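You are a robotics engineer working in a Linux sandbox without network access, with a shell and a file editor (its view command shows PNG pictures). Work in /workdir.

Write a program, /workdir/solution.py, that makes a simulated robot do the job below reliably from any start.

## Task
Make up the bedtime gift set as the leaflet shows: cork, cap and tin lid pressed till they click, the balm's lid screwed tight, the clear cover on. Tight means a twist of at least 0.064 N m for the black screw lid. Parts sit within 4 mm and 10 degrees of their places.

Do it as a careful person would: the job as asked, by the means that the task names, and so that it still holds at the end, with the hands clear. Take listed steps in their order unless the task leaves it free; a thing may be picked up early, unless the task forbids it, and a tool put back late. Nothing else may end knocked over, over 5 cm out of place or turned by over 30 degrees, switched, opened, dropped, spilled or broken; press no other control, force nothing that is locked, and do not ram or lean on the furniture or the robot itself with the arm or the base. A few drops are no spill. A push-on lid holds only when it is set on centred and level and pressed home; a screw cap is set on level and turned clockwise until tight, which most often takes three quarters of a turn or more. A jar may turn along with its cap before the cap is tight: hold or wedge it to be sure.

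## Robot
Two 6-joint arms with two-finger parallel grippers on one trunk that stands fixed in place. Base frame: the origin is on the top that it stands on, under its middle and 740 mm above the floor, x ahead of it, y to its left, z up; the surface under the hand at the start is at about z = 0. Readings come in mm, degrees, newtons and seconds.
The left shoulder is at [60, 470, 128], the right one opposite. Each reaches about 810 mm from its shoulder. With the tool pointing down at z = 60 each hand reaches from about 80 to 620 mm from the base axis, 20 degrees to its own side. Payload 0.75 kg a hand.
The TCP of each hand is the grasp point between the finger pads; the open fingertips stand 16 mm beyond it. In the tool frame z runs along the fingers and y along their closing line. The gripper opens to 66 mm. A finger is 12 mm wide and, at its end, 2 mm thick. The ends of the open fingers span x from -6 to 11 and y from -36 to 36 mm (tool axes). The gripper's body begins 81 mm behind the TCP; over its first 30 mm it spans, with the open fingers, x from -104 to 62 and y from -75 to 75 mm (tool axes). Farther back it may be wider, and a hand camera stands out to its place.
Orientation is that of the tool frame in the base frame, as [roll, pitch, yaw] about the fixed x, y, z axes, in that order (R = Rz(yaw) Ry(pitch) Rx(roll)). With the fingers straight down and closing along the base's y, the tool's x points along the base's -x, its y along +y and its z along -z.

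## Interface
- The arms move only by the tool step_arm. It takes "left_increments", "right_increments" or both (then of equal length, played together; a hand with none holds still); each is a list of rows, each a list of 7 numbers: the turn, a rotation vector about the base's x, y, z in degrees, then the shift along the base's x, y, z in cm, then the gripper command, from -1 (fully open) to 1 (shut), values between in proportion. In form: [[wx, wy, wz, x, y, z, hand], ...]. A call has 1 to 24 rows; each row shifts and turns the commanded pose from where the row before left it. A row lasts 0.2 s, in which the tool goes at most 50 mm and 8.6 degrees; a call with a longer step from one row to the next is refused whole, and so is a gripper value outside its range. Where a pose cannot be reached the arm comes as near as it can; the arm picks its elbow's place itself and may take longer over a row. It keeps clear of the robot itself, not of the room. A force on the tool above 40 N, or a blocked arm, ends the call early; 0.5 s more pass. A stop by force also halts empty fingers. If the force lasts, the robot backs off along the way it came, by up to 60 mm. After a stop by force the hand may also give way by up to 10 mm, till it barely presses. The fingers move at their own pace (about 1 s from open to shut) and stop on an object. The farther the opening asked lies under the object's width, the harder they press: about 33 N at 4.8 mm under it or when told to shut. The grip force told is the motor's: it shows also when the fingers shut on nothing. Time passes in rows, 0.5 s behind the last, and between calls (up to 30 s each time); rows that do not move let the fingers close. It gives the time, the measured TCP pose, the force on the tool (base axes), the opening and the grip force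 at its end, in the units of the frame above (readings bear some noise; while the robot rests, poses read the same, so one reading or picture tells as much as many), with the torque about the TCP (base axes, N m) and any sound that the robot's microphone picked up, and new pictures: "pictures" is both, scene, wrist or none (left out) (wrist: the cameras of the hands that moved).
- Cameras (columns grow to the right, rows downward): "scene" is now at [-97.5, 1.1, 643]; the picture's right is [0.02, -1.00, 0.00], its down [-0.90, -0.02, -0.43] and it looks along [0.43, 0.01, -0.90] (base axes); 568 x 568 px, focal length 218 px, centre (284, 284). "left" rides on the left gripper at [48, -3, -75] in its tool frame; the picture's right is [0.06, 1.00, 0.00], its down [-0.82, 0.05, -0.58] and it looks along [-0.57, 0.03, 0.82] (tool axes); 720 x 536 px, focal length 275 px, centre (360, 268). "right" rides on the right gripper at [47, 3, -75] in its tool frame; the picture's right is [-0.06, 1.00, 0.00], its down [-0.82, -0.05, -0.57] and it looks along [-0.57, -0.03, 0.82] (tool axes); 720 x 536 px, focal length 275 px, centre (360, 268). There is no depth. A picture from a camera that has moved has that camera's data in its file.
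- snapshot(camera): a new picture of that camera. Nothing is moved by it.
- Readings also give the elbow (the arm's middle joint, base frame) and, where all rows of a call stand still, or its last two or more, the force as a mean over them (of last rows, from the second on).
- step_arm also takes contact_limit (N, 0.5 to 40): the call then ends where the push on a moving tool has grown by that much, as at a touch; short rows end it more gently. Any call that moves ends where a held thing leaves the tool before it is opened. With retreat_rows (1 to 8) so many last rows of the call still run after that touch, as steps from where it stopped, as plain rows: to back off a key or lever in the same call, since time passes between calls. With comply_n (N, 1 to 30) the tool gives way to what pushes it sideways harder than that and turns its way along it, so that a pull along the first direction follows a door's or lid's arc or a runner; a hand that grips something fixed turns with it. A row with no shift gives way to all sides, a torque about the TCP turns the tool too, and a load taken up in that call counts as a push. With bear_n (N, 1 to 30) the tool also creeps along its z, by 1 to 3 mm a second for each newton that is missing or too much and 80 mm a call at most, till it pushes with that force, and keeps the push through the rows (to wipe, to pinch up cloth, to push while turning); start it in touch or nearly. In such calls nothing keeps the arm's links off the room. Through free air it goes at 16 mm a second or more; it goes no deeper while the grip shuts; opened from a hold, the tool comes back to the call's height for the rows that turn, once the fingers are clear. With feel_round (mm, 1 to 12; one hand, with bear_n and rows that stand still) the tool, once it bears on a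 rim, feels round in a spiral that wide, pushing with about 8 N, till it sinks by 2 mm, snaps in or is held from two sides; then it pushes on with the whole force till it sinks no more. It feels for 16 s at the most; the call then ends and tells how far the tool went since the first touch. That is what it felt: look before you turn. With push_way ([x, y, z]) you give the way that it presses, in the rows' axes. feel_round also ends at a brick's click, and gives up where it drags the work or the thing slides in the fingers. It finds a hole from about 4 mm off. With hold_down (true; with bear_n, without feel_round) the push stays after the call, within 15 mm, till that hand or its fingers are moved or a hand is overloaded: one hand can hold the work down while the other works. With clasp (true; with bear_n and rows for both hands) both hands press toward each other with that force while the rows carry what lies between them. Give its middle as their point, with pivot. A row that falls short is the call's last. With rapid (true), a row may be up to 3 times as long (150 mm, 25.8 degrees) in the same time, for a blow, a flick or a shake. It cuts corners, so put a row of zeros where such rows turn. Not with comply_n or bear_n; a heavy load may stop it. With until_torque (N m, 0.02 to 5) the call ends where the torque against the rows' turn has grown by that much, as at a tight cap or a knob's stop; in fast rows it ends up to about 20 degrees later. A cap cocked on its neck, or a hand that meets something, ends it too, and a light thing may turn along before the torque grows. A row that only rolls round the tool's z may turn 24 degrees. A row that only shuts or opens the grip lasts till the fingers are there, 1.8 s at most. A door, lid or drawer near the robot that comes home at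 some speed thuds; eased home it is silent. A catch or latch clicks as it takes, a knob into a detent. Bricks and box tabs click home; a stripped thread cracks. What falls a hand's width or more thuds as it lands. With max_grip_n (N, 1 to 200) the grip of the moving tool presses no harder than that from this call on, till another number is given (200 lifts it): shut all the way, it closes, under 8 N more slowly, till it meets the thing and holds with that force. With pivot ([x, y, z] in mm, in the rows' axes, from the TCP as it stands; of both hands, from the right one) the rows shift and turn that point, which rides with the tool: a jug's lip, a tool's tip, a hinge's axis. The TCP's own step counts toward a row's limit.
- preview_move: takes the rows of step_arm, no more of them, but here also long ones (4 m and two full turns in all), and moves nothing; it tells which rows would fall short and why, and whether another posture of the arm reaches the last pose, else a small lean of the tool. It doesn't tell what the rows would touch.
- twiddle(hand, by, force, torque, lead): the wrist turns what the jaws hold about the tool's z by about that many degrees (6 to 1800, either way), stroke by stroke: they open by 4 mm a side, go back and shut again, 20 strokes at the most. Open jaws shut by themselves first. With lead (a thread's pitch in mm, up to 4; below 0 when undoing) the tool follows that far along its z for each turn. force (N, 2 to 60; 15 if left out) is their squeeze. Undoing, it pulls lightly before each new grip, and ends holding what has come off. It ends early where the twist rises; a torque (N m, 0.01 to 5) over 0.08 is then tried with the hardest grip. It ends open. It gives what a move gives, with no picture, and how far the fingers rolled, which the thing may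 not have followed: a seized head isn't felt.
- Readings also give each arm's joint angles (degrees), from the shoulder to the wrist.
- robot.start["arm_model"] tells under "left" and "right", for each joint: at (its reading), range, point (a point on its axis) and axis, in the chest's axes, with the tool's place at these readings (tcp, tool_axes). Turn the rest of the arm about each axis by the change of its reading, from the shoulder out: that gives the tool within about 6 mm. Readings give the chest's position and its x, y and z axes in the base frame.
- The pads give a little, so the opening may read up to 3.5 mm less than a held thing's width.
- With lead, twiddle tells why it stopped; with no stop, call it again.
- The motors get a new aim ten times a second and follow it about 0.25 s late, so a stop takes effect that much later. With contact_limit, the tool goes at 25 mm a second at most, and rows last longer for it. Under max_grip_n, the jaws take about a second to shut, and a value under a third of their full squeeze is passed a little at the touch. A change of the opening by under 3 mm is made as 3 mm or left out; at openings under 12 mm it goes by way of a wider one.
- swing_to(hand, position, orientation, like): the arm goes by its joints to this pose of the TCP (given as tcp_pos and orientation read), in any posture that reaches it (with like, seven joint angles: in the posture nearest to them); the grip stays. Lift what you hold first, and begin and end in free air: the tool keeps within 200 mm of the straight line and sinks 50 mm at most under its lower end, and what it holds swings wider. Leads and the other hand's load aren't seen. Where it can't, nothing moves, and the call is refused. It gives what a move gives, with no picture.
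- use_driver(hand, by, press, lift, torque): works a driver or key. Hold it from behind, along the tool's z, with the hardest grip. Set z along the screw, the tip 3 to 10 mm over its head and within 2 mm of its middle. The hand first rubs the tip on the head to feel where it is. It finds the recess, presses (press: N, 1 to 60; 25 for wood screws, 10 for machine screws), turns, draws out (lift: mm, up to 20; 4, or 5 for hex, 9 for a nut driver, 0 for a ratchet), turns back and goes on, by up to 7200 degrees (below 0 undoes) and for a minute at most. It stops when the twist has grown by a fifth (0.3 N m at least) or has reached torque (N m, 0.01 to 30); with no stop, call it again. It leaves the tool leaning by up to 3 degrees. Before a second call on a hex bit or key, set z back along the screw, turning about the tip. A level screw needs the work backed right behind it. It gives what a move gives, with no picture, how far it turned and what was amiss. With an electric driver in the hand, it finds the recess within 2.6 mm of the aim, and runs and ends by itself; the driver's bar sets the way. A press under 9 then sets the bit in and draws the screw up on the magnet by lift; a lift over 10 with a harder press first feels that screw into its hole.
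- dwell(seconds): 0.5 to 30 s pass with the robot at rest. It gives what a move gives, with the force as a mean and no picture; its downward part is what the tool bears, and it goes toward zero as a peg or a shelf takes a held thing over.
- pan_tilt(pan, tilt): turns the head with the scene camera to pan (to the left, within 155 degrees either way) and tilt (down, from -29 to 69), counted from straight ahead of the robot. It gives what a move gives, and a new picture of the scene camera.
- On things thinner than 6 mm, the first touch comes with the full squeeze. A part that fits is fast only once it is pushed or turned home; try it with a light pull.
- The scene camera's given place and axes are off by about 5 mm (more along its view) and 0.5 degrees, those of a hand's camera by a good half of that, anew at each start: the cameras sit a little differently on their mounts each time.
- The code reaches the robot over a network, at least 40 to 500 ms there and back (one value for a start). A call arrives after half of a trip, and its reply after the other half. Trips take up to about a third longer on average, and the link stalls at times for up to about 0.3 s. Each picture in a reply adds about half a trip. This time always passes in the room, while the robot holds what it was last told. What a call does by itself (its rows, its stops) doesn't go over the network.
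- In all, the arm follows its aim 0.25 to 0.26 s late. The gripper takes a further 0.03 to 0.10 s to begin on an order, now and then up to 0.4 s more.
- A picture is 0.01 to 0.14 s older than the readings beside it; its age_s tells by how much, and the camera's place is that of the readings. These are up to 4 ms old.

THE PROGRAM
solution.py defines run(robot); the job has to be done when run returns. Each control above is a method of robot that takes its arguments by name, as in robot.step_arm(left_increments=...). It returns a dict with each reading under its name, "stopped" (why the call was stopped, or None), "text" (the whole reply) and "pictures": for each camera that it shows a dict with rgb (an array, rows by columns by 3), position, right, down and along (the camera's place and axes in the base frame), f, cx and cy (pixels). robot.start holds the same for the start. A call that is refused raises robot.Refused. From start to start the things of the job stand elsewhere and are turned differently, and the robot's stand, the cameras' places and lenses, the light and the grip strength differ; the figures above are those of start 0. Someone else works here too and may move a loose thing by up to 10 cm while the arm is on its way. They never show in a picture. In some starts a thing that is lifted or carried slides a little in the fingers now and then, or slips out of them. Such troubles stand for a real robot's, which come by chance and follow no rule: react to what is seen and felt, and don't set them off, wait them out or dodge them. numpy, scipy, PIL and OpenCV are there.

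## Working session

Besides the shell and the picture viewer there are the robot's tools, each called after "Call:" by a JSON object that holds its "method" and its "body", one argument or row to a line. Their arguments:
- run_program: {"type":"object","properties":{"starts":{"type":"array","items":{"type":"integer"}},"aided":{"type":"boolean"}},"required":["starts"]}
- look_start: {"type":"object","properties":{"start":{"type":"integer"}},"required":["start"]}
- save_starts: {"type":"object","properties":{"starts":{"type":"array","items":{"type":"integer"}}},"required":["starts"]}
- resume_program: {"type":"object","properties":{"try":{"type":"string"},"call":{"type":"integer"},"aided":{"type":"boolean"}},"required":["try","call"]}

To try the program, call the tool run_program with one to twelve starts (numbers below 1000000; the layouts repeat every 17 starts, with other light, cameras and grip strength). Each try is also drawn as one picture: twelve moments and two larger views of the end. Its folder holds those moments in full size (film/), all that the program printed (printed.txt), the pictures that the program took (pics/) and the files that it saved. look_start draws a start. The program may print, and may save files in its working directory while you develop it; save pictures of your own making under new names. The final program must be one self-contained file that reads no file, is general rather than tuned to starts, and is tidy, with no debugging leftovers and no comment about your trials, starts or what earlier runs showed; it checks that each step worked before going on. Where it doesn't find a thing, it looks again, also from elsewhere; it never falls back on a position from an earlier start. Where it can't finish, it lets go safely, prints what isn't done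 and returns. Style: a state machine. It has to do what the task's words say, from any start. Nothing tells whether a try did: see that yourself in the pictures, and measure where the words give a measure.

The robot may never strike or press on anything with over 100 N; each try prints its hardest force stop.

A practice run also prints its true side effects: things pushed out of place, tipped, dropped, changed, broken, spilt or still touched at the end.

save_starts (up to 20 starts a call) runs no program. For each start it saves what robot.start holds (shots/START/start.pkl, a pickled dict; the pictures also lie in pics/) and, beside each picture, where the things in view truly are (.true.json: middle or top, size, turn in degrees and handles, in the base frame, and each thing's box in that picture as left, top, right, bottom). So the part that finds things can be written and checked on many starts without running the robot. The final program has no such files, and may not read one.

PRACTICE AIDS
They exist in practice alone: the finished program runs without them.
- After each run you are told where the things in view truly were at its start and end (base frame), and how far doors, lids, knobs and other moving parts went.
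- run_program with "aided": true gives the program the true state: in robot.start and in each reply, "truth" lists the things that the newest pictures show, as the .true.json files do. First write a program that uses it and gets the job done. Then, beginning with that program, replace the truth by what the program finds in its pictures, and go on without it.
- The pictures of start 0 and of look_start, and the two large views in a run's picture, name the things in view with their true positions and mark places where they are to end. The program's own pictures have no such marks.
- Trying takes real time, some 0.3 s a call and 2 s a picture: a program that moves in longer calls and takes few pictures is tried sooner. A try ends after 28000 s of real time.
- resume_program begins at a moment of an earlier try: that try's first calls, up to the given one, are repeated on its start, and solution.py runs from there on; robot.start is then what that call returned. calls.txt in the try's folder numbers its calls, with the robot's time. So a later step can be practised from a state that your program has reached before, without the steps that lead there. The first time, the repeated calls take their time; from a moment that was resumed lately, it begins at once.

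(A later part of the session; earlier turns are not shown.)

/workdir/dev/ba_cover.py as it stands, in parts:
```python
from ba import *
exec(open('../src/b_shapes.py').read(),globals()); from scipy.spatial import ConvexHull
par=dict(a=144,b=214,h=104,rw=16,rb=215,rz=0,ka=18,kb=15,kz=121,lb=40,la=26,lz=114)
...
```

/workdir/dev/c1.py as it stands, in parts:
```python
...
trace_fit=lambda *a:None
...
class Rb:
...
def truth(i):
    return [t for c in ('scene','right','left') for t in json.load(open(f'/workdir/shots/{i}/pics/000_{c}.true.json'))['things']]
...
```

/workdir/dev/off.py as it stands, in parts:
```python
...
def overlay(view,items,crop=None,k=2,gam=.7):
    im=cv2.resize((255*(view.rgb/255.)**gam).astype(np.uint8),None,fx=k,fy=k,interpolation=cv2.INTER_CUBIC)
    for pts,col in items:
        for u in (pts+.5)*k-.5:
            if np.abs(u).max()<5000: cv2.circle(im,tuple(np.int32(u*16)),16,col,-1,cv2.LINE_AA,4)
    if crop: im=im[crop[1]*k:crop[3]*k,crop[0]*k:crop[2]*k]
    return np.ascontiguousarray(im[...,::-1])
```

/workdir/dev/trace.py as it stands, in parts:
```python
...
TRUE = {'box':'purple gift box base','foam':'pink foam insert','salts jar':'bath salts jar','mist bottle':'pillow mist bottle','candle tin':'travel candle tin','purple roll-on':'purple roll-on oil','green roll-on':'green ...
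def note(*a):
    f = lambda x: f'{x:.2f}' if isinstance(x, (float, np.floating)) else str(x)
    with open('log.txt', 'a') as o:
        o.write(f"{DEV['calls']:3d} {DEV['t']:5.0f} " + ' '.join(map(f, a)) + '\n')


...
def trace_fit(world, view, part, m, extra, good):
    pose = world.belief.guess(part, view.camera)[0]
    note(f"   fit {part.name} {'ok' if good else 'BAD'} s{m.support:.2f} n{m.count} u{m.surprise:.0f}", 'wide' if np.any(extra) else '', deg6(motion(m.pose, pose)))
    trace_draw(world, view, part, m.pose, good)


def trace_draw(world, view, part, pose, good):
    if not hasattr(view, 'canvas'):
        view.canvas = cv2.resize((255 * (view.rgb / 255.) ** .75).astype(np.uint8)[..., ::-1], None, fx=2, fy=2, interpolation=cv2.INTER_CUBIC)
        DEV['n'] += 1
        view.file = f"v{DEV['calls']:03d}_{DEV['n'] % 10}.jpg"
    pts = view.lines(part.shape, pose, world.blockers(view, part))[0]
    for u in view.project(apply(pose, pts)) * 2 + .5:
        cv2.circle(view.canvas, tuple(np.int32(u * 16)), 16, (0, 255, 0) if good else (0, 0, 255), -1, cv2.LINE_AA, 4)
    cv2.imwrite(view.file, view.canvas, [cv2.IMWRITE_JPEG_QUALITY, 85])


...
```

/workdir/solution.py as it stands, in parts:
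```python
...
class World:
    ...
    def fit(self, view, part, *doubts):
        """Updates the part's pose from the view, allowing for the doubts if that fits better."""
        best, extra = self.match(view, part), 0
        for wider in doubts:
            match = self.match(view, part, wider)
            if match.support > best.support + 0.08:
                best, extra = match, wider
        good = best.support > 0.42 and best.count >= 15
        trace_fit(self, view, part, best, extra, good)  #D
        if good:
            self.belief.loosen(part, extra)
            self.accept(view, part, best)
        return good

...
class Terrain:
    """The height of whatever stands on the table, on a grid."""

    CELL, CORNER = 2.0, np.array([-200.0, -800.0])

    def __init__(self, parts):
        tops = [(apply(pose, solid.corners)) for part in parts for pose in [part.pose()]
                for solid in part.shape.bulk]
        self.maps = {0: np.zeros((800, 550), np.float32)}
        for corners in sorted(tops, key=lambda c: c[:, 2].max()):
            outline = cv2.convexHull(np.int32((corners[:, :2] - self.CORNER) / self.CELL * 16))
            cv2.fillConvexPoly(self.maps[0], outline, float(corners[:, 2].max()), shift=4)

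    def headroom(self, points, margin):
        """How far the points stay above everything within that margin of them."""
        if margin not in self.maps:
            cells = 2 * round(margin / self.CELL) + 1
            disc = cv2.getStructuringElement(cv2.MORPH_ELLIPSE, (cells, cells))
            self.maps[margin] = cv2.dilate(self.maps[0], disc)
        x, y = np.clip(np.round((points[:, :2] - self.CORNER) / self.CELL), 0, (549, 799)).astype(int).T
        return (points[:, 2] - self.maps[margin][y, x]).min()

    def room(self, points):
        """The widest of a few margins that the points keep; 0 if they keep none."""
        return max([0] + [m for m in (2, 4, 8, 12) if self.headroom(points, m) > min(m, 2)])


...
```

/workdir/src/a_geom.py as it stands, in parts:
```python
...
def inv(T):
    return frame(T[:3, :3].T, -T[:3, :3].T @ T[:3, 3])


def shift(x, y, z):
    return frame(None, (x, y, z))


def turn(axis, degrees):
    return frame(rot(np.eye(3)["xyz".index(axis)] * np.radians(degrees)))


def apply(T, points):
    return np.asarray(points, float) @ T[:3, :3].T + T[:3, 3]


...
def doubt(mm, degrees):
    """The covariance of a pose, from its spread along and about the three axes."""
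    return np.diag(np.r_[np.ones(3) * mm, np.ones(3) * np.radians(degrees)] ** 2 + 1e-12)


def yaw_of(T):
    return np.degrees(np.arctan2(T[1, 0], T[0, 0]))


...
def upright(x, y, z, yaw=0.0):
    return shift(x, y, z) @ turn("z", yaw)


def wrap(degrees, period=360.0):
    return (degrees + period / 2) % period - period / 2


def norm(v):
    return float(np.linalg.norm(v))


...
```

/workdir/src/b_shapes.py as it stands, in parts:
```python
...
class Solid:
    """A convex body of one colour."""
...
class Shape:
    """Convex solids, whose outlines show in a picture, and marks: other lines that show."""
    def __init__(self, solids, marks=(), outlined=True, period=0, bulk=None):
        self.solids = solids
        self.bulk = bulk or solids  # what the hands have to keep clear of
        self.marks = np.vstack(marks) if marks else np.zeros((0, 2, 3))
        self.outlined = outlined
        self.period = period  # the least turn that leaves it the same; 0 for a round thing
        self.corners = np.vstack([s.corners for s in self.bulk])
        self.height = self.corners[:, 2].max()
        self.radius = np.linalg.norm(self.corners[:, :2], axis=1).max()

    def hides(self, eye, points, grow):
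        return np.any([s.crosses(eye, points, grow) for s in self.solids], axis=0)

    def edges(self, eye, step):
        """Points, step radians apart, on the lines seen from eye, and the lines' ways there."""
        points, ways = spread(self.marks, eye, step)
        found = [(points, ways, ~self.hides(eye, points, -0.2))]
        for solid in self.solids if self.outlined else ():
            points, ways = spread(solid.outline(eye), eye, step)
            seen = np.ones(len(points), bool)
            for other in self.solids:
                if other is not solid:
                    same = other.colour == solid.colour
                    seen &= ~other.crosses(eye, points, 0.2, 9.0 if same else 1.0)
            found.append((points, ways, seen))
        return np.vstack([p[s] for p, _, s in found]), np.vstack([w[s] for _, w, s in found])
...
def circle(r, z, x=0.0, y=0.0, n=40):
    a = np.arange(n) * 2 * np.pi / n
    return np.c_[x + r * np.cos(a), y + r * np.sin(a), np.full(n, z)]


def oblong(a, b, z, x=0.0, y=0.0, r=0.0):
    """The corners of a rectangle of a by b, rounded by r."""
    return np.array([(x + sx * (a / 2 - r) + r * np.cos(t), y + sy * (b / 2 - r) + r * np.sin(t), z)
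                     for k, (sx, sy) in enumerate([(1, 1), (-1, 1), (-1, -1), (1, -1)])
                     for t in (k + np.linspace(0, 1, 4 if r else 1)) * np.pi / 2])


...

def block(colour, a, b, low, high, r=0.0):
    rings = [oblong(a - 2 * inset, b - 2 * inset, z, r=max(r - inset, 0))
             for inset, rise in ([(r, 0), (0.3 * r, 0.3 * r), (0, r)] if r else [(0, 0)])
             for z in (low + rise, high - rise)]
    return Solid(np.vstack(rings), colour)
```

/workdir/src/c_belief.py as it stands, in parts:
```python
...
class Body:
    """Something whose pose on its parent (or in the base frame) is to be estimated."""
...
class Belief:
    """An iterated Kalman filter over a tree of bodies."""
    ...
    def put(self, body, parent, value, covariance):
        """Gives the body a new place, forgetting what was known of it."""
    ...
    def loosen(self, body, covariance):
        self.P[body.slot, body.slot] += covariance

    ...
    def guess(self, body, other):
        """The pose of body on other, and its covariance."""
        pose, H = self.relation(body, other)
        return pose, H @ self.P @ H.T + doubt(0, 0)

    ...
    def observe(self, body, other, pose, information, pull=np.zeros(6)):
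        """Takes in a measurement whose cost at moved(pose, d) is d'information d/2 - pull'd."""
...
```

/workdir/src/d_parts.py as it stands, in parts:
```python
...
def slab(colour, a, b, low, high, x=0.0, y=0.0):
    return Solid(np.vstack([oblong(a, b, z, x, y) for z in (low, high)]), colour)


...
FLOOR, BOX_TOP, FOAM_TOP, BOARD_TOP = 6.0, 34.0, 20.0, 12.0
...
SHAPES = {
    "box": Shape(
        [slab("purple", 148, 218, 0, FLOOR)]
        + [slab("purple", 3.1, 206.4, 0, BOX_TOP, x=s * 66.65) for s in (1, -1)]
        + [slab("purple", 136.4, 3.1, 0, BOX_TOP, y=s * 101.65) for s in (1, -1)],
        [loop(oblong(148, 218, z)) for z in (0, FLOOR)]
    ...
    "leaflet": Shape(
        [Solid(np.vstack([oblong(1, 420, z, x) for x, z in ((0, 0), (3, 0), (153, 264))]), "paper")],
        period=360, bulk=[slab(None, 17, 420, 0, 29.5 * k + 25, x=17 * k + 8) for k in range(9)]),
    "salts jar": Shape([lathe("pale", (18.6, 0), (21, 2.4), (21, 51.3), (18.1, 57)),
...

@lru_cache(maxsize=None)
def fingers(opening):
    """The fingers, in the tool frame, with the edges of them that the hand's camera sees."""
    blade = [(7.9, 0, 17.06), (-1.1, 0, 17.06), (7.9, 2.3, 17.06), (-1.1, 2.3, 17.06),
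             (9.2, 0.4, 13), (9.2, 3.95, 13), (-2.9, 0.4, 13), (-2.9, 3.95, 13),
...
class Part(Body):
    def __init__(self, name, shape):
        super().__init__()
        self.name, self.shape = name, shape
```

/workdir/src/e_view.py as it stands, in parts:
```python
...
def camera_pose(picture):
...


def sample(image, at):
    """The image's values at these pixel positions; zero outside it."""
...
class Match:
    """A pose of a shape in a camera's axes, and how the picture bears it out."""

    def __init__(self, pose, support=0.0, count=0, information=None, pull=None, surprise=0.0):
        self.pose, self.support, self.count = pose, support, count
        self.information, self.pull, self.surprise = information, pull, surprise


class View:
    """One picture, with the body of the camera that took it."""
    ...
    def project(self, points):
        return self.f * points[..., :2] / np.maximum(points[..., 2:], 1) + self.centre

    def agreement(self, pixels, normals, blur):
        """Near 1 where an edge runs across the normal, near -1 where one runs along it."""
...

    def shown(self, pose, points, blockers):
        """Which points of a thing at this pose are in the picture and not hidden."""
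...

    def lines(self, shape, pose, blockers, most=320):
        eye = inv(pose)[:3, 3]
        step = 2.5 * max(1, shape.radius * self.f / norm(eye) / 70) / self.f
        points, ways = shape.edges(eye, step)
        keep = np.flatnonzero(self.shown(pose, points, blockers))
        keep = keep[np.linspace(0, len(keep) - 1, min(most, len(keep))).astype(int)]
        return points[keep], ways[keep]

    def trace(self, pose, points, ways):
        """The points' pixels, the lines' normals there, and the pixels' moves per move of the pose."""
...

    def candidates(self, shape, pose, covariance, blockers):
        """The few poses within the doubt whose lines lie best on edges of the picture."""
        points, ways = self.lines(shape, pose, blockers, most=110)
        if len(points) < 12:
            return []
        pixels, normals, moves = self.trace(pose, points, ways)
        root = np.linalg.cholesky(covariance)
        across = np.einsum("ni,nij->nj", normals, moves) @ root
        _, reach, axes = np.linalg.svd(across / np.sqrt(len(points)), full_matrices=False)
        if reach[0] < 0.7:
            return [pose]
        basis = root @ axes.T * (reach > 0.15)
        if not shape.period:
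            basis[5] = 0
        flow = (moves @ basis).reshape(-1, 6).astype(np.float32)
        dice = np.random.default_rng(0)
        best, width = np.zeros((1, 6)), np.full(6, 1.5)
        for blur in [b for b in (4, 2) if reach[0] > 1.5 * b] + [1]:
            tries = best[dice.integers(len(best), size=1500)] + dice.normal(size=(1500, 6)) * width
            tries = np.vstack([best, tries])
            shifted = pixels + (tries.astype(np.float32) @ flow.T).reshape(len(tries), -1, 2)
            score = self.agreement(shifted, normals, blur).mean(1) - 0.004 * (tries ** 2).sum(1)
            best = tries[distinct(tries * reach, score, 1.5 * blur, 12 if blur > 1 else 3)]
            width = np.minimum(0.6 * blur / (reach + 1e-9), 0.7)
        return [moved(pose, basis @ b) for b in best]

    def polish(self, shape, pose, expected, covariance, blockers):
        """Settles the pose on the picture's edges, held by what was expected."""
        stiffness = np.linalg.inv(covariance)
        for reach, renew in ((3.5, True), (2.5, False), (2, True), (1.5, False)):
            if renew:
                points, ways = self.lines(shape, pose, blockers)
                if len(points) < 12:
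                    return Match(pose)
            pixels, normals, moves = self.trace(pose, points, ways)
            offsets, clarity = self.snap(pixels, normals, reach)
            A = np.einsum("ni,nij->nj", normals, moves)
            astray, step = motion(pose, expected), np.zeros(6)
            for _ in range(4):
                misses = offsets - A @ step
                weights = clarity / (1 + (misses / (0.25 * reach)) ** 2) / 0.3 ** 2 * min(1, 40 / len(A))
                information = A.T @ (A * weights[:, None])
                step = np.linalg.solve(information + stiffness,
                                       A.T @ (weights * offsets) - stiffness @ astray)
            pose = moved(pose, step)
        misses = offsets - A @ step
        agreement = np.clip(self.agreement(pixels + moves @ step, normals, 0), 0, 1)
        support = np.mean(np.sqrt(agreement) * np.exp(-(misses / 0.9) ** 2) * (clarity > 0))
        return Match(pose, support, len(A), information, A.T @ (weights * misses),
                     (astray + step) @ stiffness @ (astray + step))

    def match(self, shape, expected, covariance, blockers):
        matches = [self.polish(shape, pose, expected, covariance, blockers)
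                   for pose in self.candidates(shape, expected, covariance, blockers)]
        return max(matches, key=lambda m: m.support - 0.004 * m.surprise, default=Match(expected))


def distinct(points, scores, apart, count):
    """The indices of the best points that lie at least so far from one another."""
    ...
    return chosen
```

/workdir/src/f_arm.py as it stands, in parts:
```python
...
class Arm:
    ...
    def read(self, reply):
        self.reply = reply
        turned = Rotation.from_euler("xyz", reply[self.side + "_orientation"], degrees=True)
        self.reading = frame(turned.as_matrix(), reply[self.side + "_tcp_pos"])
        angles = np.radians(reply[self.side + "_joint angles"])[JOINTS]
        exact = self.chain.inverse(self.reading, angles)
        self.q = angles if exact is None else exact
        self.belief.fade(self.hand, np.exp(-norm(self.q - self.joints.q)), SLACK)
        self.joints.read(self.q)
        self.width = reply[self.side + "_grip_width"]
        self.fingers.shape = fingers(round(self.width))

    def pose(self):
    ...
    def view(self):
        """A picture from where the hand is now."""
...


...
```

View /workdir/tmp/a.png

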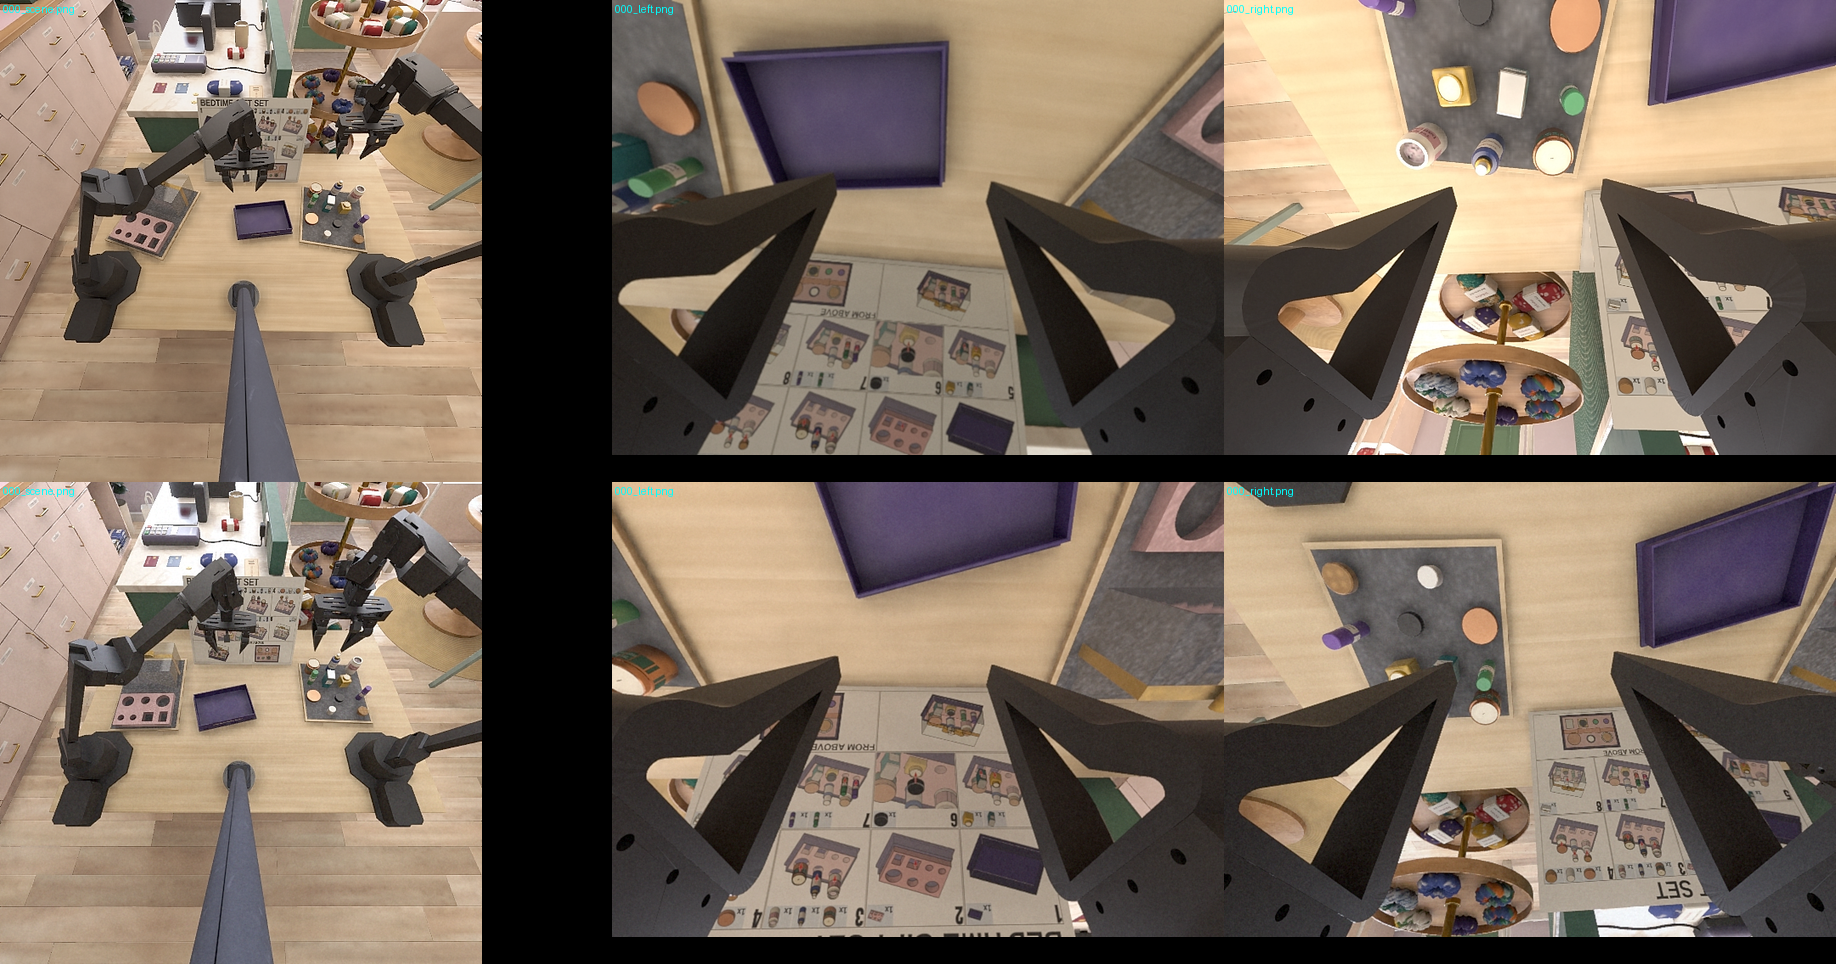

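```bash
cd /workdir && grep -h "closed" runs/009_start*/log.txt | cut -c1-90 | awk '{print $4,$6,$8}' | tr '\n' ';'; echo; python3 - <<'E'
import json,glob,numpy as np
for i in range(17):
    th={t['name']:t for f in glob.glob(f'/workdir/shots/{i}/pics/000_*.true.json') for t in json.load(open(f))['things']}
    g=th.get('gift goods board'); p=th.get('gift packaging board'); l=th.get('gift set leaflet')
    f=lambda t: t and (np.round(t['centre'][:2]).tolist(),round((t['yaw']+90+180)%360-180))
    print(i,f(g),f(p),f(l),'foam',f(th.get('pink foam insert')),'cov',f(th.get('clear gift cover')),[round((th[n]['yaw']+90+180)%360-180) for n in ('bath salts jar','pillow mist bottle','square balm jar','teal tea caddy','green roll-on oil') if n in th])
print(json.load(open('/workdir/shots/0/pics/000_scene.true.json'))['things'][0]); print(sorted(th))
E
head -c 600 runs/009_start1/pics/005_left.json; ls runs/009_start1/pics | head -8; sed -n 1,4p runs/009_start1/calls.txt | cut -c1-200
```

```text
18.60 26 9.50;40.90 42 18.80;31.00 32 18.80;48.70 50 18.20;50.80 52 33.20;23.50 25 33.30;22.60 36 32.50;18.70 26 9.20;41.00 42 17.00;30.80 32 19.80;48.80 50 18.90;50.70 52 32.60;23.80 25 32.20;0.00 36 26.20;19.90 26 9.90;40.90 42 19.40;31.10 32 18.60;48.60 50 18.50;50.80 52 33.00;23.40 25 33.10;0.00 36 24.70;17.30 26 9.80;
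0 ([325.0, -358.0], -9) None ([604.0, -33.0], 0) foam ([242.0, 387.0], -18) cov ([401.0, 334.0], -18) [-9, -9, -1, -15, -9]
1 None ([325.0, 332.0], -6) ([593.0, -53.0], 0) foam ([237.0, 341.0], -6) cov ([405.0, 324.0], -6) [7, 7, 15, 1, 7]
2 ([335.0, -351.0], 6) ([323.0, 236.0], 0) None foam ([235.0, 236.0], 0) cov ([403.0, 236.0], 0) [6, 6, 14, 0, 6]
3 ([325.0, -353.0], 3) ([289.0, 249.0], 3) None foam ([201.0, 244.0], 3) cov ([369.0, 254.0], 3) [3, 3, 11, -3, 3]
4 ([338.0, -363.0], -5) None ([600.0, -30.0], 0) foam ([275.0, 328.0], -2) cov ([443.0, 323.0], -2) [-5, -5, 3, -10, -5]
5 ([340.0, -366.0], 0) None ([600.0, -30.0], 0) foam ([220.0, 294.0], -13) cov ([384.0, 256.0], -13) [0, 0, 8, -6, 0]
6 ([340.0, -376.0], 4) None ([600.0, -30.0], 0) foam ([223.0, 301.0], -9) cov ([389.0, 275.0], -9) [4, 4, 12, -2, 4]
7 ([319.0, -374.0], -1) ([295.0, 268.0], 5) None foam ([208.0, 261.0], 5) cov ([375.0, 275.0], 5) [-1, -1, 7, -6, -1]
8 ([349.0, -386.0], 0) None ([600.0, -30.0], 0) foam ([219.0, 283.0], -10) cov ([385.0, 253.0], -10) [0, 0, 8, -6, 0]
9 ([325.0, -346.0], 3) ([295.0, 225.0], -2) None foam ([208.0, 228.0], -2) cov ([375.0, 222.0], -2) [3, 3, 11, -3, 3]
10 ([334.0, -350.0], -4) None ([600.0, -30.0], 0) foam ([240.0, 362.0], -7) cov ([407.0, 343.0], -7) [-4, -4, 4, -9, -4]
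11 ([328.0, -344.0], -1) None ([600.0, -30.0], 0) foam ([220.0, 267.0], -4) cov ([388.0, 256.0], -4) [-1, -1, 7, -6, -1]
12 ([327.0, -355.0], -4) None ([600.0, -30.0], 0) foam ([250.0, 333.0], 3) cov ([417.0, 341.0], 3) [-4, -4, 4, -10, -4]
13 ([341.0, -372.0], -2) None ([574.0, -14.0], 0) foam ([245.0, 347.0], 1) cov ([413.0, 351.0], 1) [-2, -2, 6, -7, -2]
14 ([328.0, -378.0], -7) ([305.0, 262.0], -12) None foam ([219.0, 280.0], -12) cov ([383.0, 245.0], -12) [-7, -7, 1, -13, -7]
15 ([330.0, -387.0], -1) ([320.0, 238.0], 1) None foam ([232.0, 236.0], 1) cov ([400.0, 239.0], 1) [-1, -1, 7, -7, -1]
16 ([338.0, -384.0], -4) ([320.0, 266.0], 1) None foam ([232.0, 265.0], 1) cov ([400.0, 268.0], 1) [-4, -4, 4, -9, -4]
{'name': 'purple gift box base', 'centre': [304.0, -73.0, 17.0], 'size': [218.0, 148.0, 34.0], 'yaw': -82.0, 'tilt': 0, 'foot_top_z': [0.0, 34.0], 'box': [275, 236, 345, 283]}
['bath salts jar', 'black screw lid', 'clear gift cover', 'copper tin lid', 'cork stopper', 'gift goods board', 'gift packaging board', 'green roll-on oil', 'pillow mist bottle', 'pink foam insert', 'purple gift box base', 'purple roll-on oil', 'square balm jar', 'teal tea caddy', 'travel candle tin', 'white spray cap']
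{"position": [211.4, 368.1, 105.6], "right": [-0.0752, 0.9941, -0.0787], "down": [0.7288, 0.1086, 0.6761], "along": [0.6806, -0.0065, -0.7327], "f": 274.6, "cx": 360.0, "cy": 268.0, "age_s": 0.085}000_left.json
000_left.png
000_right.json
000_right.png
000_scene.json
000_scene.png
001_right.json
001_right.png
1 3.0 s step_arm
2 6.3 s step_arm
3 9.7 s step_arm
4 11.8 s step_arm
```

```bash
cd /workdir && cp -r src /tmp/src_old && python3 - <<'E'
import re
p='src/b_shapes.py'; s=open(p).read()
s=s.replace('''        self.radius = np.linalg.norm(self.corners[:, :2], axis=1).max()

    def hides''','''        self.radius = np.linalg.norm(self.corners[:, :2], axis=1).max()

    def core(self):
        """Points well inside the first solid, however the shape is turned."""
        low, high = self.solids[0].corners.min(0), self.solids[0].corners.max(0)
        width = (high - low)[:2].min()
        return np.vstack([circle(r * width, low[2] + z * (high - low)[2], n=7)
                          for r, z in ((0.36, 0.2), (0.18, 0.55), (0.36, 0.9))])

    def squashed(self, middle, way, scale):
        """The shape, scaled along one way about that middle."""
        def squash(points):
            return points + (scale - 1) * ((points - middle) @ way)[..., None] * way
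        return Shape([Solid(squash(s.corners), s.colour) for s in self.solids],
                     [squash(self.marks)], self.outlined, self.period)

    def hides''')
s=s.replace('''def block(colour''','''def bar(start, end, radius):
    """A rough rod between two points."""
    knob = radius * np.vstack([np.eye(3), -np.eye(3), oblong(1.2, 1.2, 0.6), oblong(1.2, 1.2, -0.6)])
    return Solid(np.vstack([start + knob, end + knob]))


def block(colour''')
open(p,'w').write(s)

p='src/d_parts.py'; s=open(p).read()
s=s.replace('''for x, z in ((0, 0), (3, 0), (153, 264))]), "paper")],
        period=360, bulk=[slab(None, 17, 420, 0, 29.5 * k + 25, x=17 * k + 8) for k in range(9)]),''','''for x, z in ((-76, 0), (-73, 0), (77, 264))]), "paper")],
        period=360, bulk=[slab(None, 17, 420, 0, 29.5 * k + 25, x=17 * k - 68) for k in range(9)]),''')
s=s.replace('''

@lru_cache(maxsize=None)
def fingers''','''
# The ranges of hue (degrees), saturation and brightness.
COLOURS = {
    "purple": ((235, 320), (0.2, 1), (0, 1)), "blue": ((200, 250), (0.15, 1), (0, 1)),
    "teal": ((150, 205), (0.2, 1), (0, 1)), "green": ((80, 155), (0.2, 1), (0, 1)),
    "yellow": ((33, 60), (0.42, 1), (0, 1)), "brown": ((22, 40), (0.4, 1), (0, 0.9)),
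    "copper": ((8, 28), (0.42, 1), (0, 1)), "pink": ((-20, 22), (0.12, 0.55), (0.3, 1)),
    "white": ((0, 360), (0, 0.28), (0.45, 1)), "grey": ((0, 360), (0, 0.3), (0, 0.48)),
}

# The colours that a thing shows, and their least share of it; large and tall things come first.
TINTS = {
    "box": (("purple",), 0.3), "goods board": (("grey",), 0.3), "packaging board": (("grey",), 0.2),
    "leaflet": (("white", "pink"), 0.3), "foam": (("pink",), 0.3), "cover": (("yellow", "brown"), 0.6),
    "mist bottle": (("blue",), 0.15), "green roll-on": (("green",), 0.3),
    "purple roll-on": (("purple",), 0.3), "salts jar": (("white", "pink"), 0.5),
    "tea caddy": (("teal", "white"), 0.5), "candle tin": (("copper", "white", "green"), 0.5),
    "balm jar": (("yellow",), 0.15), "spray cap": (("white",), 0.35), "cork": (("brown",), 0.55),
    "tin lid": (("copper",), 0.6), "screw lid": (("grey",), 0.6),
}


@lru_cache(maxsize=None)
def fingers''')
s=s.replace('''        self.name, self.shape = name, shape
''','''        self.name, self.shape = name, shape
        self.looks = shape  # differs from the shape while the fingers squash it
''')
open(p,'w').write(s)

p='src/e_view.py'; s=open(p).read()
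s=s.replace('''    def __init__(self, pose, support=0.0, count=0, information=None, pull=None, surprise=0.0):
        self.pose, self.support, self.count = pose, support, count
        self.information, self.pull, self.surprise = information, pull, surprise
''','''    def __init__(self, pose, seen=0.0, support=0.0, information=None, pull=None, surprise=0.0):
        self.pose = pose
        self.seen = seen  # the share of its lines that is in sight
        self.support = support  # the share of those that lies on edges of the picture
        self.information, self.pull, self.surprise = information, pull, surprise
        self.merit = support - 0.004 * surprise
''')
s=s.replace('''    def lines(self, shape, pose, blockers, most=320):
        eye''','''    def lines(self, shape, pose, blockers, most=320):
        """Points on the shape's lines that are in sight, the lines' ways, and the share in sight."""
        eye''')
s=s.replace('''        keep = np.flatnonzero(self.shown(pose, points, blockers))
        keep = keep[np.linspace(0, len(keep) - 1, min(most, len(keep))).astype(int)]
        return points[keep], ways[keep]
''','''        keep = np.flatnonzero(self.shown(pose, points, blockers))
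        seen = len(keep) / len(points) if len(keep) >= 14 else 0.0
        keep = keep[np.linspace(0, len(keep) - 1, min(most, len(keep))).astype(int)]
        return points[keep], ways[keep], seen
''')
s=s.replace('''    def candidates(self, shape, pose, covariance, blockers):
        """The few poses within the doubt whose lines lie best on edges of the picture."""
        points, ways = self.lines(shape, pose, blockers, most=110)
        if len(points) < 12:
            return []
''','''    def candidates(self, shape, pose, covariance, blockers):
        """The few poses within the doubt whose lines lie best on edges of the picture."""
        points, ways, seen = self.lines(shape, pose, blockers, most=110)
        if not seen:
            return []
''')
s=s.replace('''                points, ways = self.lines(shape, pose, blockers)
                if len(points) < 12:
''','''                points, ways, seen = self.lines(shape, pose, blockers)
                if not seen:
''')
s=s.replace("return Match(pose, support, len(A), information,","return Match(pose, seen, support, information,")
s=s.replace('''        return max(matches, key=lambda m: m.support - 0.004 * m.surprise, default=Match(expected))
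''','''        return max(matches, key=lambda m: m.merit, default=Match(expected))

    def narrowed(self, shape, pose, covariance, within):
        """The covariance, given that the shape lies within so many pixels of the right place."""
        moves = self.trace(pose, shape.corners, shape.corners)[2].reshape(-1, 6)
        return np.linalg.inv(np.linalg.inv(covariance) + moves.T @ moves / len(moves) / within ** 2)

    def tinted(self, colours):
        """1 where the picture has one of these colours."""
        hue, saturation, brightness = cv2.split(cv2.cvtColor(self.image / 255, cv2.COLOR_RGB2HSV))
        masks = [((hue - h[0]) % 360 <= h[1] - h[0]) & (s[0] <= saturation) & (saturation <= s[1])
                 & (v[0] <= brightness) & (brightness <= v[1] + 0.01)
                 for h, s, v in (COLOURS[colour] for colour in colours)]
        return np.float32(np.any(masks, axis=0))

    def floor(self, height, step):
        """The points at that height, in the base frame, that every step-th pixel looks at."""
        eye = self.camera.pose()
        pixels = np.mgrid[:self.size[0]:step, :self.size[1]:step].reshape(2, -1).T
        rays = np.c_[(pixels - self.centre) / self.f, np.ones(len(pixels))] @ eye[:3, :3].T
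        rays = rays[rays[:, 2] < -0.3]
        return eye[:3, 3] + rays * (height - eye[2, 3]) / rays[:, 2:]

    def sweep(self, shape, tints, spots, yaws, blockers):
        """The poses, of these spots and yaws, at which the shape's colours and lines show best."""
        base, core = inv(self.camera.pose()), shape.core()
        colours, least = tints
        shares = sample(self.tinted(colours), self.project(apply(base, spots[:, None] + core))).mean(1)
        fitting = shares >= least
        fitting[fitting] = self.shown(base, spots[fitting] + core[-7:].mean(0), blockers)
        spots, shares = spots[fitting], shares[fitting]
        reach, found = max(35, 0.6 * shape.radius), []
        for middle in spots[distinct(spots, shares, reach, 60 if shape.radius < 50 else 6)]:
            near = spots[np.linalg.norm(spots - middle, axis=1) < reach]
            steps = np.float32((near - middle) @ base[:3, :3].T)[:, None]
            for yaw in yaws:
                pose = base @ upright(*middle, yaw)
                points, ways, seen = self.lines(shape, pose, blockers, most=70)
                if seen > 0.2:
                    normals = self.trace(pose, points, ways)[1]
                    pixels = self.project(np.float32(apply(pose, points)) + steps)
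                    scores = self.agreement(pixels, normals, 2).mean(1) * min(1, 0.4 + seen)
                    found.append((*near[scores.argmax()], yaw, scores.max()))
        found = np.reshape(found, (-1, 5))
        places = found[:, :4] * (1, 1, 1, np.radians(shape.radius))
        return [upright(*found[i, :4]) for i in distinct(places, found[:, 4], 0.25 * shape.radius, 4)]
''')
s=s.replace('''        return self.f * points[..., :2] / np.maximum(points[..., 2:], 1) + self.centre''','''        return self.f * points[..., :2] / np.maximum(points[..., 2:], 1) + self.centre''')
open(p,'w').write(s)
E
cat > src/g_world.py <<'E'


# ---------------------------------------------------------------- keeping track of the things

def on_plane(mm, degrees):
    return doubt((mm, mm, 0), (0, 0, degrees))


def covers(part, points, margin=0.0):
    """Which points lie over or under the part."""
    local = apply(inv(part.pose()), points)[..., :2]
    if not part.shape.period:
        return np.linalg.norm(local, axis=-1) < part.shape.radius + margin
    return (np.abs(local) < part.shape.corners[:, :2].max(0) + margin).all(-1)


class World:
    def __init__(self, robot):
        self.robot = robot
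        self.belief = Belief()
        self.arms = {side: Arm(robot, side, self.belief) for side in ("left", "right")}
        self.head = Body()
        self.parts = {name: Part(name, SHAPES[name]) for name in TINTS}

    def known(self):
        return [part for part in self.parts.values() if part.value is not None and not part.lost]

    def boards(self):
        return [part for part in self.known() if part.name.endswith("board")]

    def scene(self, reply):
        picture = reply["pictures"]["scene"]
        self.belief.put(self.head, None, camera_pose(picture), doubt((5, 5, 8), 0.5))
        return View(picture, self.head)

    def blockers(self, view, part):
        eye = view.camera.pose()
        others = self.known() + [arm.fingers for arm in self.arms.values()]
        return ([(other.looks, inv(other.pose()) @ eye) for other in others if other is not part]
                + [(arm.links, eye) for arm in self.arms.values() if arm.camera is not view.camera])

    def match(self, view, part, extra=0):
        pose, covariance = self.belief.guess(part, view.camera)
        return view.match(part.looks, pose, covariance + extra, self.blockers(view, part))

    def accept(self, view, part, match):
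        temper = np.linalg.inv(np.eye(6) + match.information @ doubt(0.1, 0.1))
        self.belief.observe(part, view.camera, match.pose, temper @ match.information, temper @ match.pull)

    def fit(self, view, part, *doubts):
        """Updates the part's pose from the view, allowing for the doubts if that fits better.

        Tells whether the part was there, or None if too little of it is in sight.
        """
        best, extra = self.match(view, part), 0
        for wider in doubts:
            if best.merit < 0.8 and best.seen > 0.15:
                match = self.match(view, part, wider)
                if match.merit > best.merit + 0.06:
                    best, extra = match, wider
        good = best.support > 0.45 and best.seen > 0.1
        trace_fit(self, view, part, best, extra, good)  #D
        if good:
            self.belief.loosen(part, extra)
            self.accept(view, part, best)
        return good or (False if best.seen > 0.3 else None)

    def spots(self, view, part):
        """The free places in view where the part could stand."""
        step = 3 if part.shape.radius < 50 else 4
        boards = [] if part.name.endswith(("board", "leaflet")) else self.boards()
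        found = []
        for height in (0, BOARD_TOP):
            spots = view.floor(height, step)
            raised_up = np.any([covers(board, spots) for board in boards] or [0 * spots[:, 0]], axis=0)
            found.append(spots[raised_up == (height > 0)])
        spots = np.vstack(found)
        spots = spots[(np.abs(spots[:, :2] - (350, 0)) < (400, 750)).all(1)]
        for other in self.known():
            if other is not part and other not in boards and not part.name.endswith("board"):
                spots = spots[~covers(other, spots)]
        return spots

    def search(self, view, part):
        """Looks for the part all over the view; tells whether it is there."""
        shape, blockers = part.shape, [] 
        children = [other for other in self.known() if rides_on(other, part)]
        for other in children:
            other.lost = True
        blockers = self.blockers(view, part)
        half = 45 if part.name == "leaflet" else shape.period / 2
        yaws = np.arange(-half, half, max(3, 300 / shape.radius)) if half else [0]
        tilts = self.belief.guess(view.camera, None)[1].diagonal()
        loose = doubt((30, 30, 0.5 + tilts[:3].sum() ** 0.5), [0.3 + np.degrees(tilts[3:].sum() ** 0.5)] * 2 + [20])
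        base, best = inv(view.camera.pose()), Match(None)
        for pose in view.sweep(shape, TINTS[part.name], self.spots(view, part), yaws, blockers):
            match = view.match(shape, base @ pose, view.narrowed(shape, base @ pose, loose, 2.5), blockers)
            if match.seen > 0.3 and weight(match) > weight(best):
                best, place = match, pose
        trace_search(self, view, part, best)  #D
        for other in children:
            other.lost = False
        if weight(best) < 0.5:
            return False
        self.stand(part, place, on_plane(30, 20) + doubt(0.2, 0.05))
        self.accept(view, part, best)
        return True

    def stand(self, part, pose, covariance):
        """Sets the part down; one without a front is taken to face the way its board does."""
        for board in self.boards():
            if not part.shape.period and covers(board, pose[:3, 3]):
                pose = pose @ turn("z", yaw_of(board.pose()))
        if not part.shape.period:
            covariance[5, 5] = 1e-6
        self.belief.put(part, None, pose, covariance)
        part.lost, part.looks = False, part.shape

    def terrain(self, *left_out):
        solids = [apply(part.pose(), solid.corners)
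                  for part in self.known() if part not in left_out for solid in part.shape.bulk]
        for arm in self.arms.values():
            solids += [circle(r, z, *arm.chain.shoulder[:2]) for r, z in ((92, 135), (45, 330))]
        return Terrain(solids)


def weight(match):
    """How far a match counts as a find: less if much of the thing is hidden."""
    return match.merit * min(1, 0.6 + 0.6 * match.seen)


def rides_on(body, other):
    return body.parent is not None and (body.parent is other or rides_on(body.parent, other))


class Terrain:
    """The height of whatever stands on the table, on a grid."""

    CELL, CORNER = 2.0, np.array([-200.0, -800.0])

    def __init__(self, solids):
        self.maps = {0: np.zeros((800, 550), np.float32)}
        for corners in sorted(solids, key=lambda c: c[:, 2].max()):
            outline = cv2.convexHull(np.int32((corners[:, :2] - self.CORNER) / self.CELL * 16))
            cv2.fillConvexPoly(self.maps[0], outline, float(corners[:, 2].max()), shift=4)

E
sed -n '/    def headroom/,$p' /tmp/src_old/g_world.py >> src/g_world.py
python3 - <<'E'
p='/workdir/src/d_parts.py'; s=open(p).read()
s=s.replace("squash it\n","squash it\n        self.lost = False\n"); open(p,'w').write(s)
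p='/workdir/src/f_arm.py'; s=open(p).read()
s=s.replace('''        self.fingers.shape = fingers(round(self.width))
''','''        self.fingers.looks = fingers(round(self.width))
        elbow, wrist = reply[self.side + "_elbow"], apply(self.reading, self.chain.wrist)
        hand = np.vstack([oblong(166, 150, z, x=-21) for z in (-81, -120)] + [oblong(20, 80, 16)])
        self.links = Shape([bar(self.chain.shoulder, elbow, 45), bar(elbow, wrist, 45),
                            bar(wrist, apply(self.reading, (0, 0, -100)), 45), Solid(apply(self.reading, hand)),
                            Solid(np.vstack([circle(r, z, *self.chain.shoulder[:2], n=12) for r, z in ((110, 0), (60, 135))]))])
'''); open(p,'w').write(s)
p='/workdir/dev/trace.py'; s=open(p).read()
s=s.replace("n{m.count}","v{m.seen:.2f}").replace("view.lines(part.shape,","view.lines(part.looks,").replace("-96.5 *","-20.5 *")
s=s.replace('''def trace_draw''','''def trace_search(world, view, part, m):
    note(f"   search {part.name} w{weight(m):.2f} s{m.support:.2f} v{m.seen:.2f}", '' if m.pose is None else (view.camera.pose() @ m.pose)[:3, 3])
    if weight(m) > .35: trace_draw(world, view, part, m.pose, weight(m) >= .5)


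def trace_draw''')
open(p,'w').write(s)
E
cat > dev/d1.py <<'E'
"""detection on the start pictures"""
from c1 import *
import off
LAST={}
def ts(w,v,p,m): LAST['m']=m
off.trace_search=ts
def T0(th,n):
    t=[t for t in th if t['name']==TRUE[n]]
    if not t: return None
    t=t[0]; return upright(*t['centre'][:2],t['foot_top_z'][0],wrap(t['yaw']+90))@shift(-20.5*(n=='leaflet'),0,0)
if __name__=='__main__':
  for i in map(int,sys.argv[2:]):
    st=pickle.load(open(f'/workdir/shots/{i}/start.pkl','rb')); w=World(Rb(st)); th=truth(i); out=[]; t=time.process_time()
    for cam in sys.argv[1].split(','):
        v=w.scene(st) if cam=='scene' else w.arms[cam].view()
        if cam!='scene': w.fit(v,w.arms[cam].fingers)
        out.append('|'+cam)
        for n,p in w.parts.items():
            if cam=='scene' and p.shape.radius<50: continue
            if p.value is not None:
                if p.shape.radius>50:
                    r=w.fit(v,p); out.append(f'{n[:4]}:{r}'[:6])
                continue
            f=w.search(v,p); m=LAST['m']; T=T0(th,n)
            if m.pose is None: continue
            P=v.camera.pose()@m.pose
            e='?' if T is None else f'{norm((P-T)[:2,3]):.0f}'+(f'/{wrap(yaw_of(P)-yaw_of(T),p.shape.period):.0f}' if p.shape.period else '')
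            if f or weight(m)>.35 or cam=='scene': out.append(f"{n[:4]}{'+' if f else '-'}{weight(m)*100:.0f}({e})")
            if f and cam=='scene': w.belief.loosen(p,on_plane(3,1.5))
    print(i,' '.join(out),f't{time.process_time()-t:.0f}',flush=True)
E
cd dev && (python3 d1.py scene 0 1 2 3 4 5 6 7 8 & python3 d1.py scene 9 10 11 12 13 14 15 16; wait)
```

```text
0 |scene box+65(11/0) good+80(6/-0) pack+90(?) leaf-37(223/2) foam+88(11/-0) cove-35(454/18) t7
9 |scene box+68(6/0) good+81(3/-0) pack+90(4/0) leaf-36(?) foam+92(6/0) cove-25(944/-54) t9
1 |scene box+70(8/0) good+81(?) pack+88(6/1) leaf+65(21/-1) foam+93(9/0) cove-29(471/6) t11
10 |scene box+68(7/0) good+79(6/-0) pack+84(?) leaf+74(22/-0) foam+91(10/-0) cove-26(712/-78) t10
2 |scene box+64(6/0) good+81(5/-1) pack+90(8/-1) leaf+55(?) foam+88(18/-1) cove-29(977/-59) t9
11 |scene box+63(9/-1) good+86(615/-3) pack+72(?) leaf-41(71/0) foam+93(5/0) cove-25(348/0) t9
3 |scene box+69(4/-1) good+83(610/1) pack+67(607/-1) leaf-44(?) foam+84(24/0) cove-27(985/-63) t8
12 |scene box+68(6/0) good+80(5/-0) pack+87(?) leaf+67(14/-1) foam+86(2/-0) cove-36(385/87) t8
4 |scene box+63(10/0) good+81(8/-0) pack+91(?) leaf+64(34/-1) foam+92(6/-0) cove-23(663/-1) t7
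13 |scene box+69(12/0) good+81(8/0) pack+90(?) leaf+52(105/2) foam+92(11/0) cove-33(1094/-59) t8
5 |scene box+70(6/0) good+80(8/0) pack+80(?) leaf+51(45/0) foam-25(368/103) cove-30(459/-76) t8
14 |scene box+69(2/0) good+79(1/0) pack+75(7/0) leaf+63(?) foam+85(9/0) cove-35(128/12) t8
6 |scene box+70(8/0) good+80(5/-0) pack+84(?) leaf-36(76/5) foam+87(7/-0) cove-31(421/9) t8
15 |scene box+68(5/1) good+80(629/3) pack+74(629/-2) leaf+58(?) foam+84(4/1) cove+62(4/2) t8
7 |scene box+72(9/-1) good+80(5/0) pack+89(6/0) leaf+62(?) foam+90(3/-0) cove-28(1002/-64) t8
16 |scene box+69(10/0) good+79(7/1) pack+92(11/1) leaf-39(?) foam+89(10/0) cove-30(438/-1) t8
8 |scene box+68(2/-1) good+83(665/79) pack+68(?) leaf+52(72/0) foam+90(5/-1) cove-31(419/9) t8
```

```bash
cd /workdir && python3 - <<'E'
p='src/d_parts.py'; s=open(p).read()
s=s.replace('''"goods board": (("grey",), 0.3), "packaging board": (("grey",), 0.2),''','''"packaging board": (("grey",), 0.2), "goods board": (("grey",), 0.3),''')
open(p,'w').write(s)
p='src/g_world.py'; s=open(p).read()
s=s.replace('''        boards = [] if part.name.endswith(("board", "leaflet")) else self.boards()''','''        boards = [] if part.name.endswith("board") else self.boards()''')
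s=s.replace('''            if other is not part and other not in boards and not part.name.endswith("board"):''','''            if other is not part and other not in boards and (boards or other.shape.radius > 150):''')
open(p,'w').write(s)
E
cat > dev/d2.py <<'E'
from d1 import *
ims=[]
for i in (4,13,0):
    st=pickle.load(open(f'/workdir/shots/{i}/start.pkl','rb')); w=World(Rb(st)); th=truth(i); v=w.scene(st); p=w.parts['leaflet']
    print([t for t in th if 'leaf' in t['name']][0])
    w.search(v,p); m=LAST['m']; P=inv(v.camera.pose())@T0(th,'leaflet')
    ims.append(overlay(v,[(v.project(apply(q,v.lines(p.shape,q,w.blockers(v,p))[0])),c) for q,c in ((m.pose,(255,0,0)),(P,(0,255,0)))],(170,70,400,260),3,1))
cv2.imwrite('/workdir/tmp/a.png',np.hstack(ims)); print('ok')
E
cd dev && python3 d2.py
```

```text
{'name': 'gift set leaflet', 'centre': [600.0, -30.0, 133.0], 'size': [420.0, 193.0, 265.0], 'yaw': -90.0, 'tilt': 0, 'foot_top_z': [0.0, 265.0], 'box': [226, 215, 343, 297]}
{'name': 'gift set leaflet', 'centre': [574.0, -14.0, 133.0], 'size': [420.0, 193.0, 265.0], 'yaw': -90.0, 'tilt': 0, 'foot_top_z': [0.0, 265.0], 'box': [215, 110, 360, 216]}
{'name': 'gift set leaflet', 'centre': [604.0, -33.0, 133.0], 'size': [420.0, 193.0, 265.0], 'yaw': -90.0, 'tilt': 0, 'foot_top_z': [0.0, 265.0], 'box': [232, 115, 369, 215]}
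ok
```

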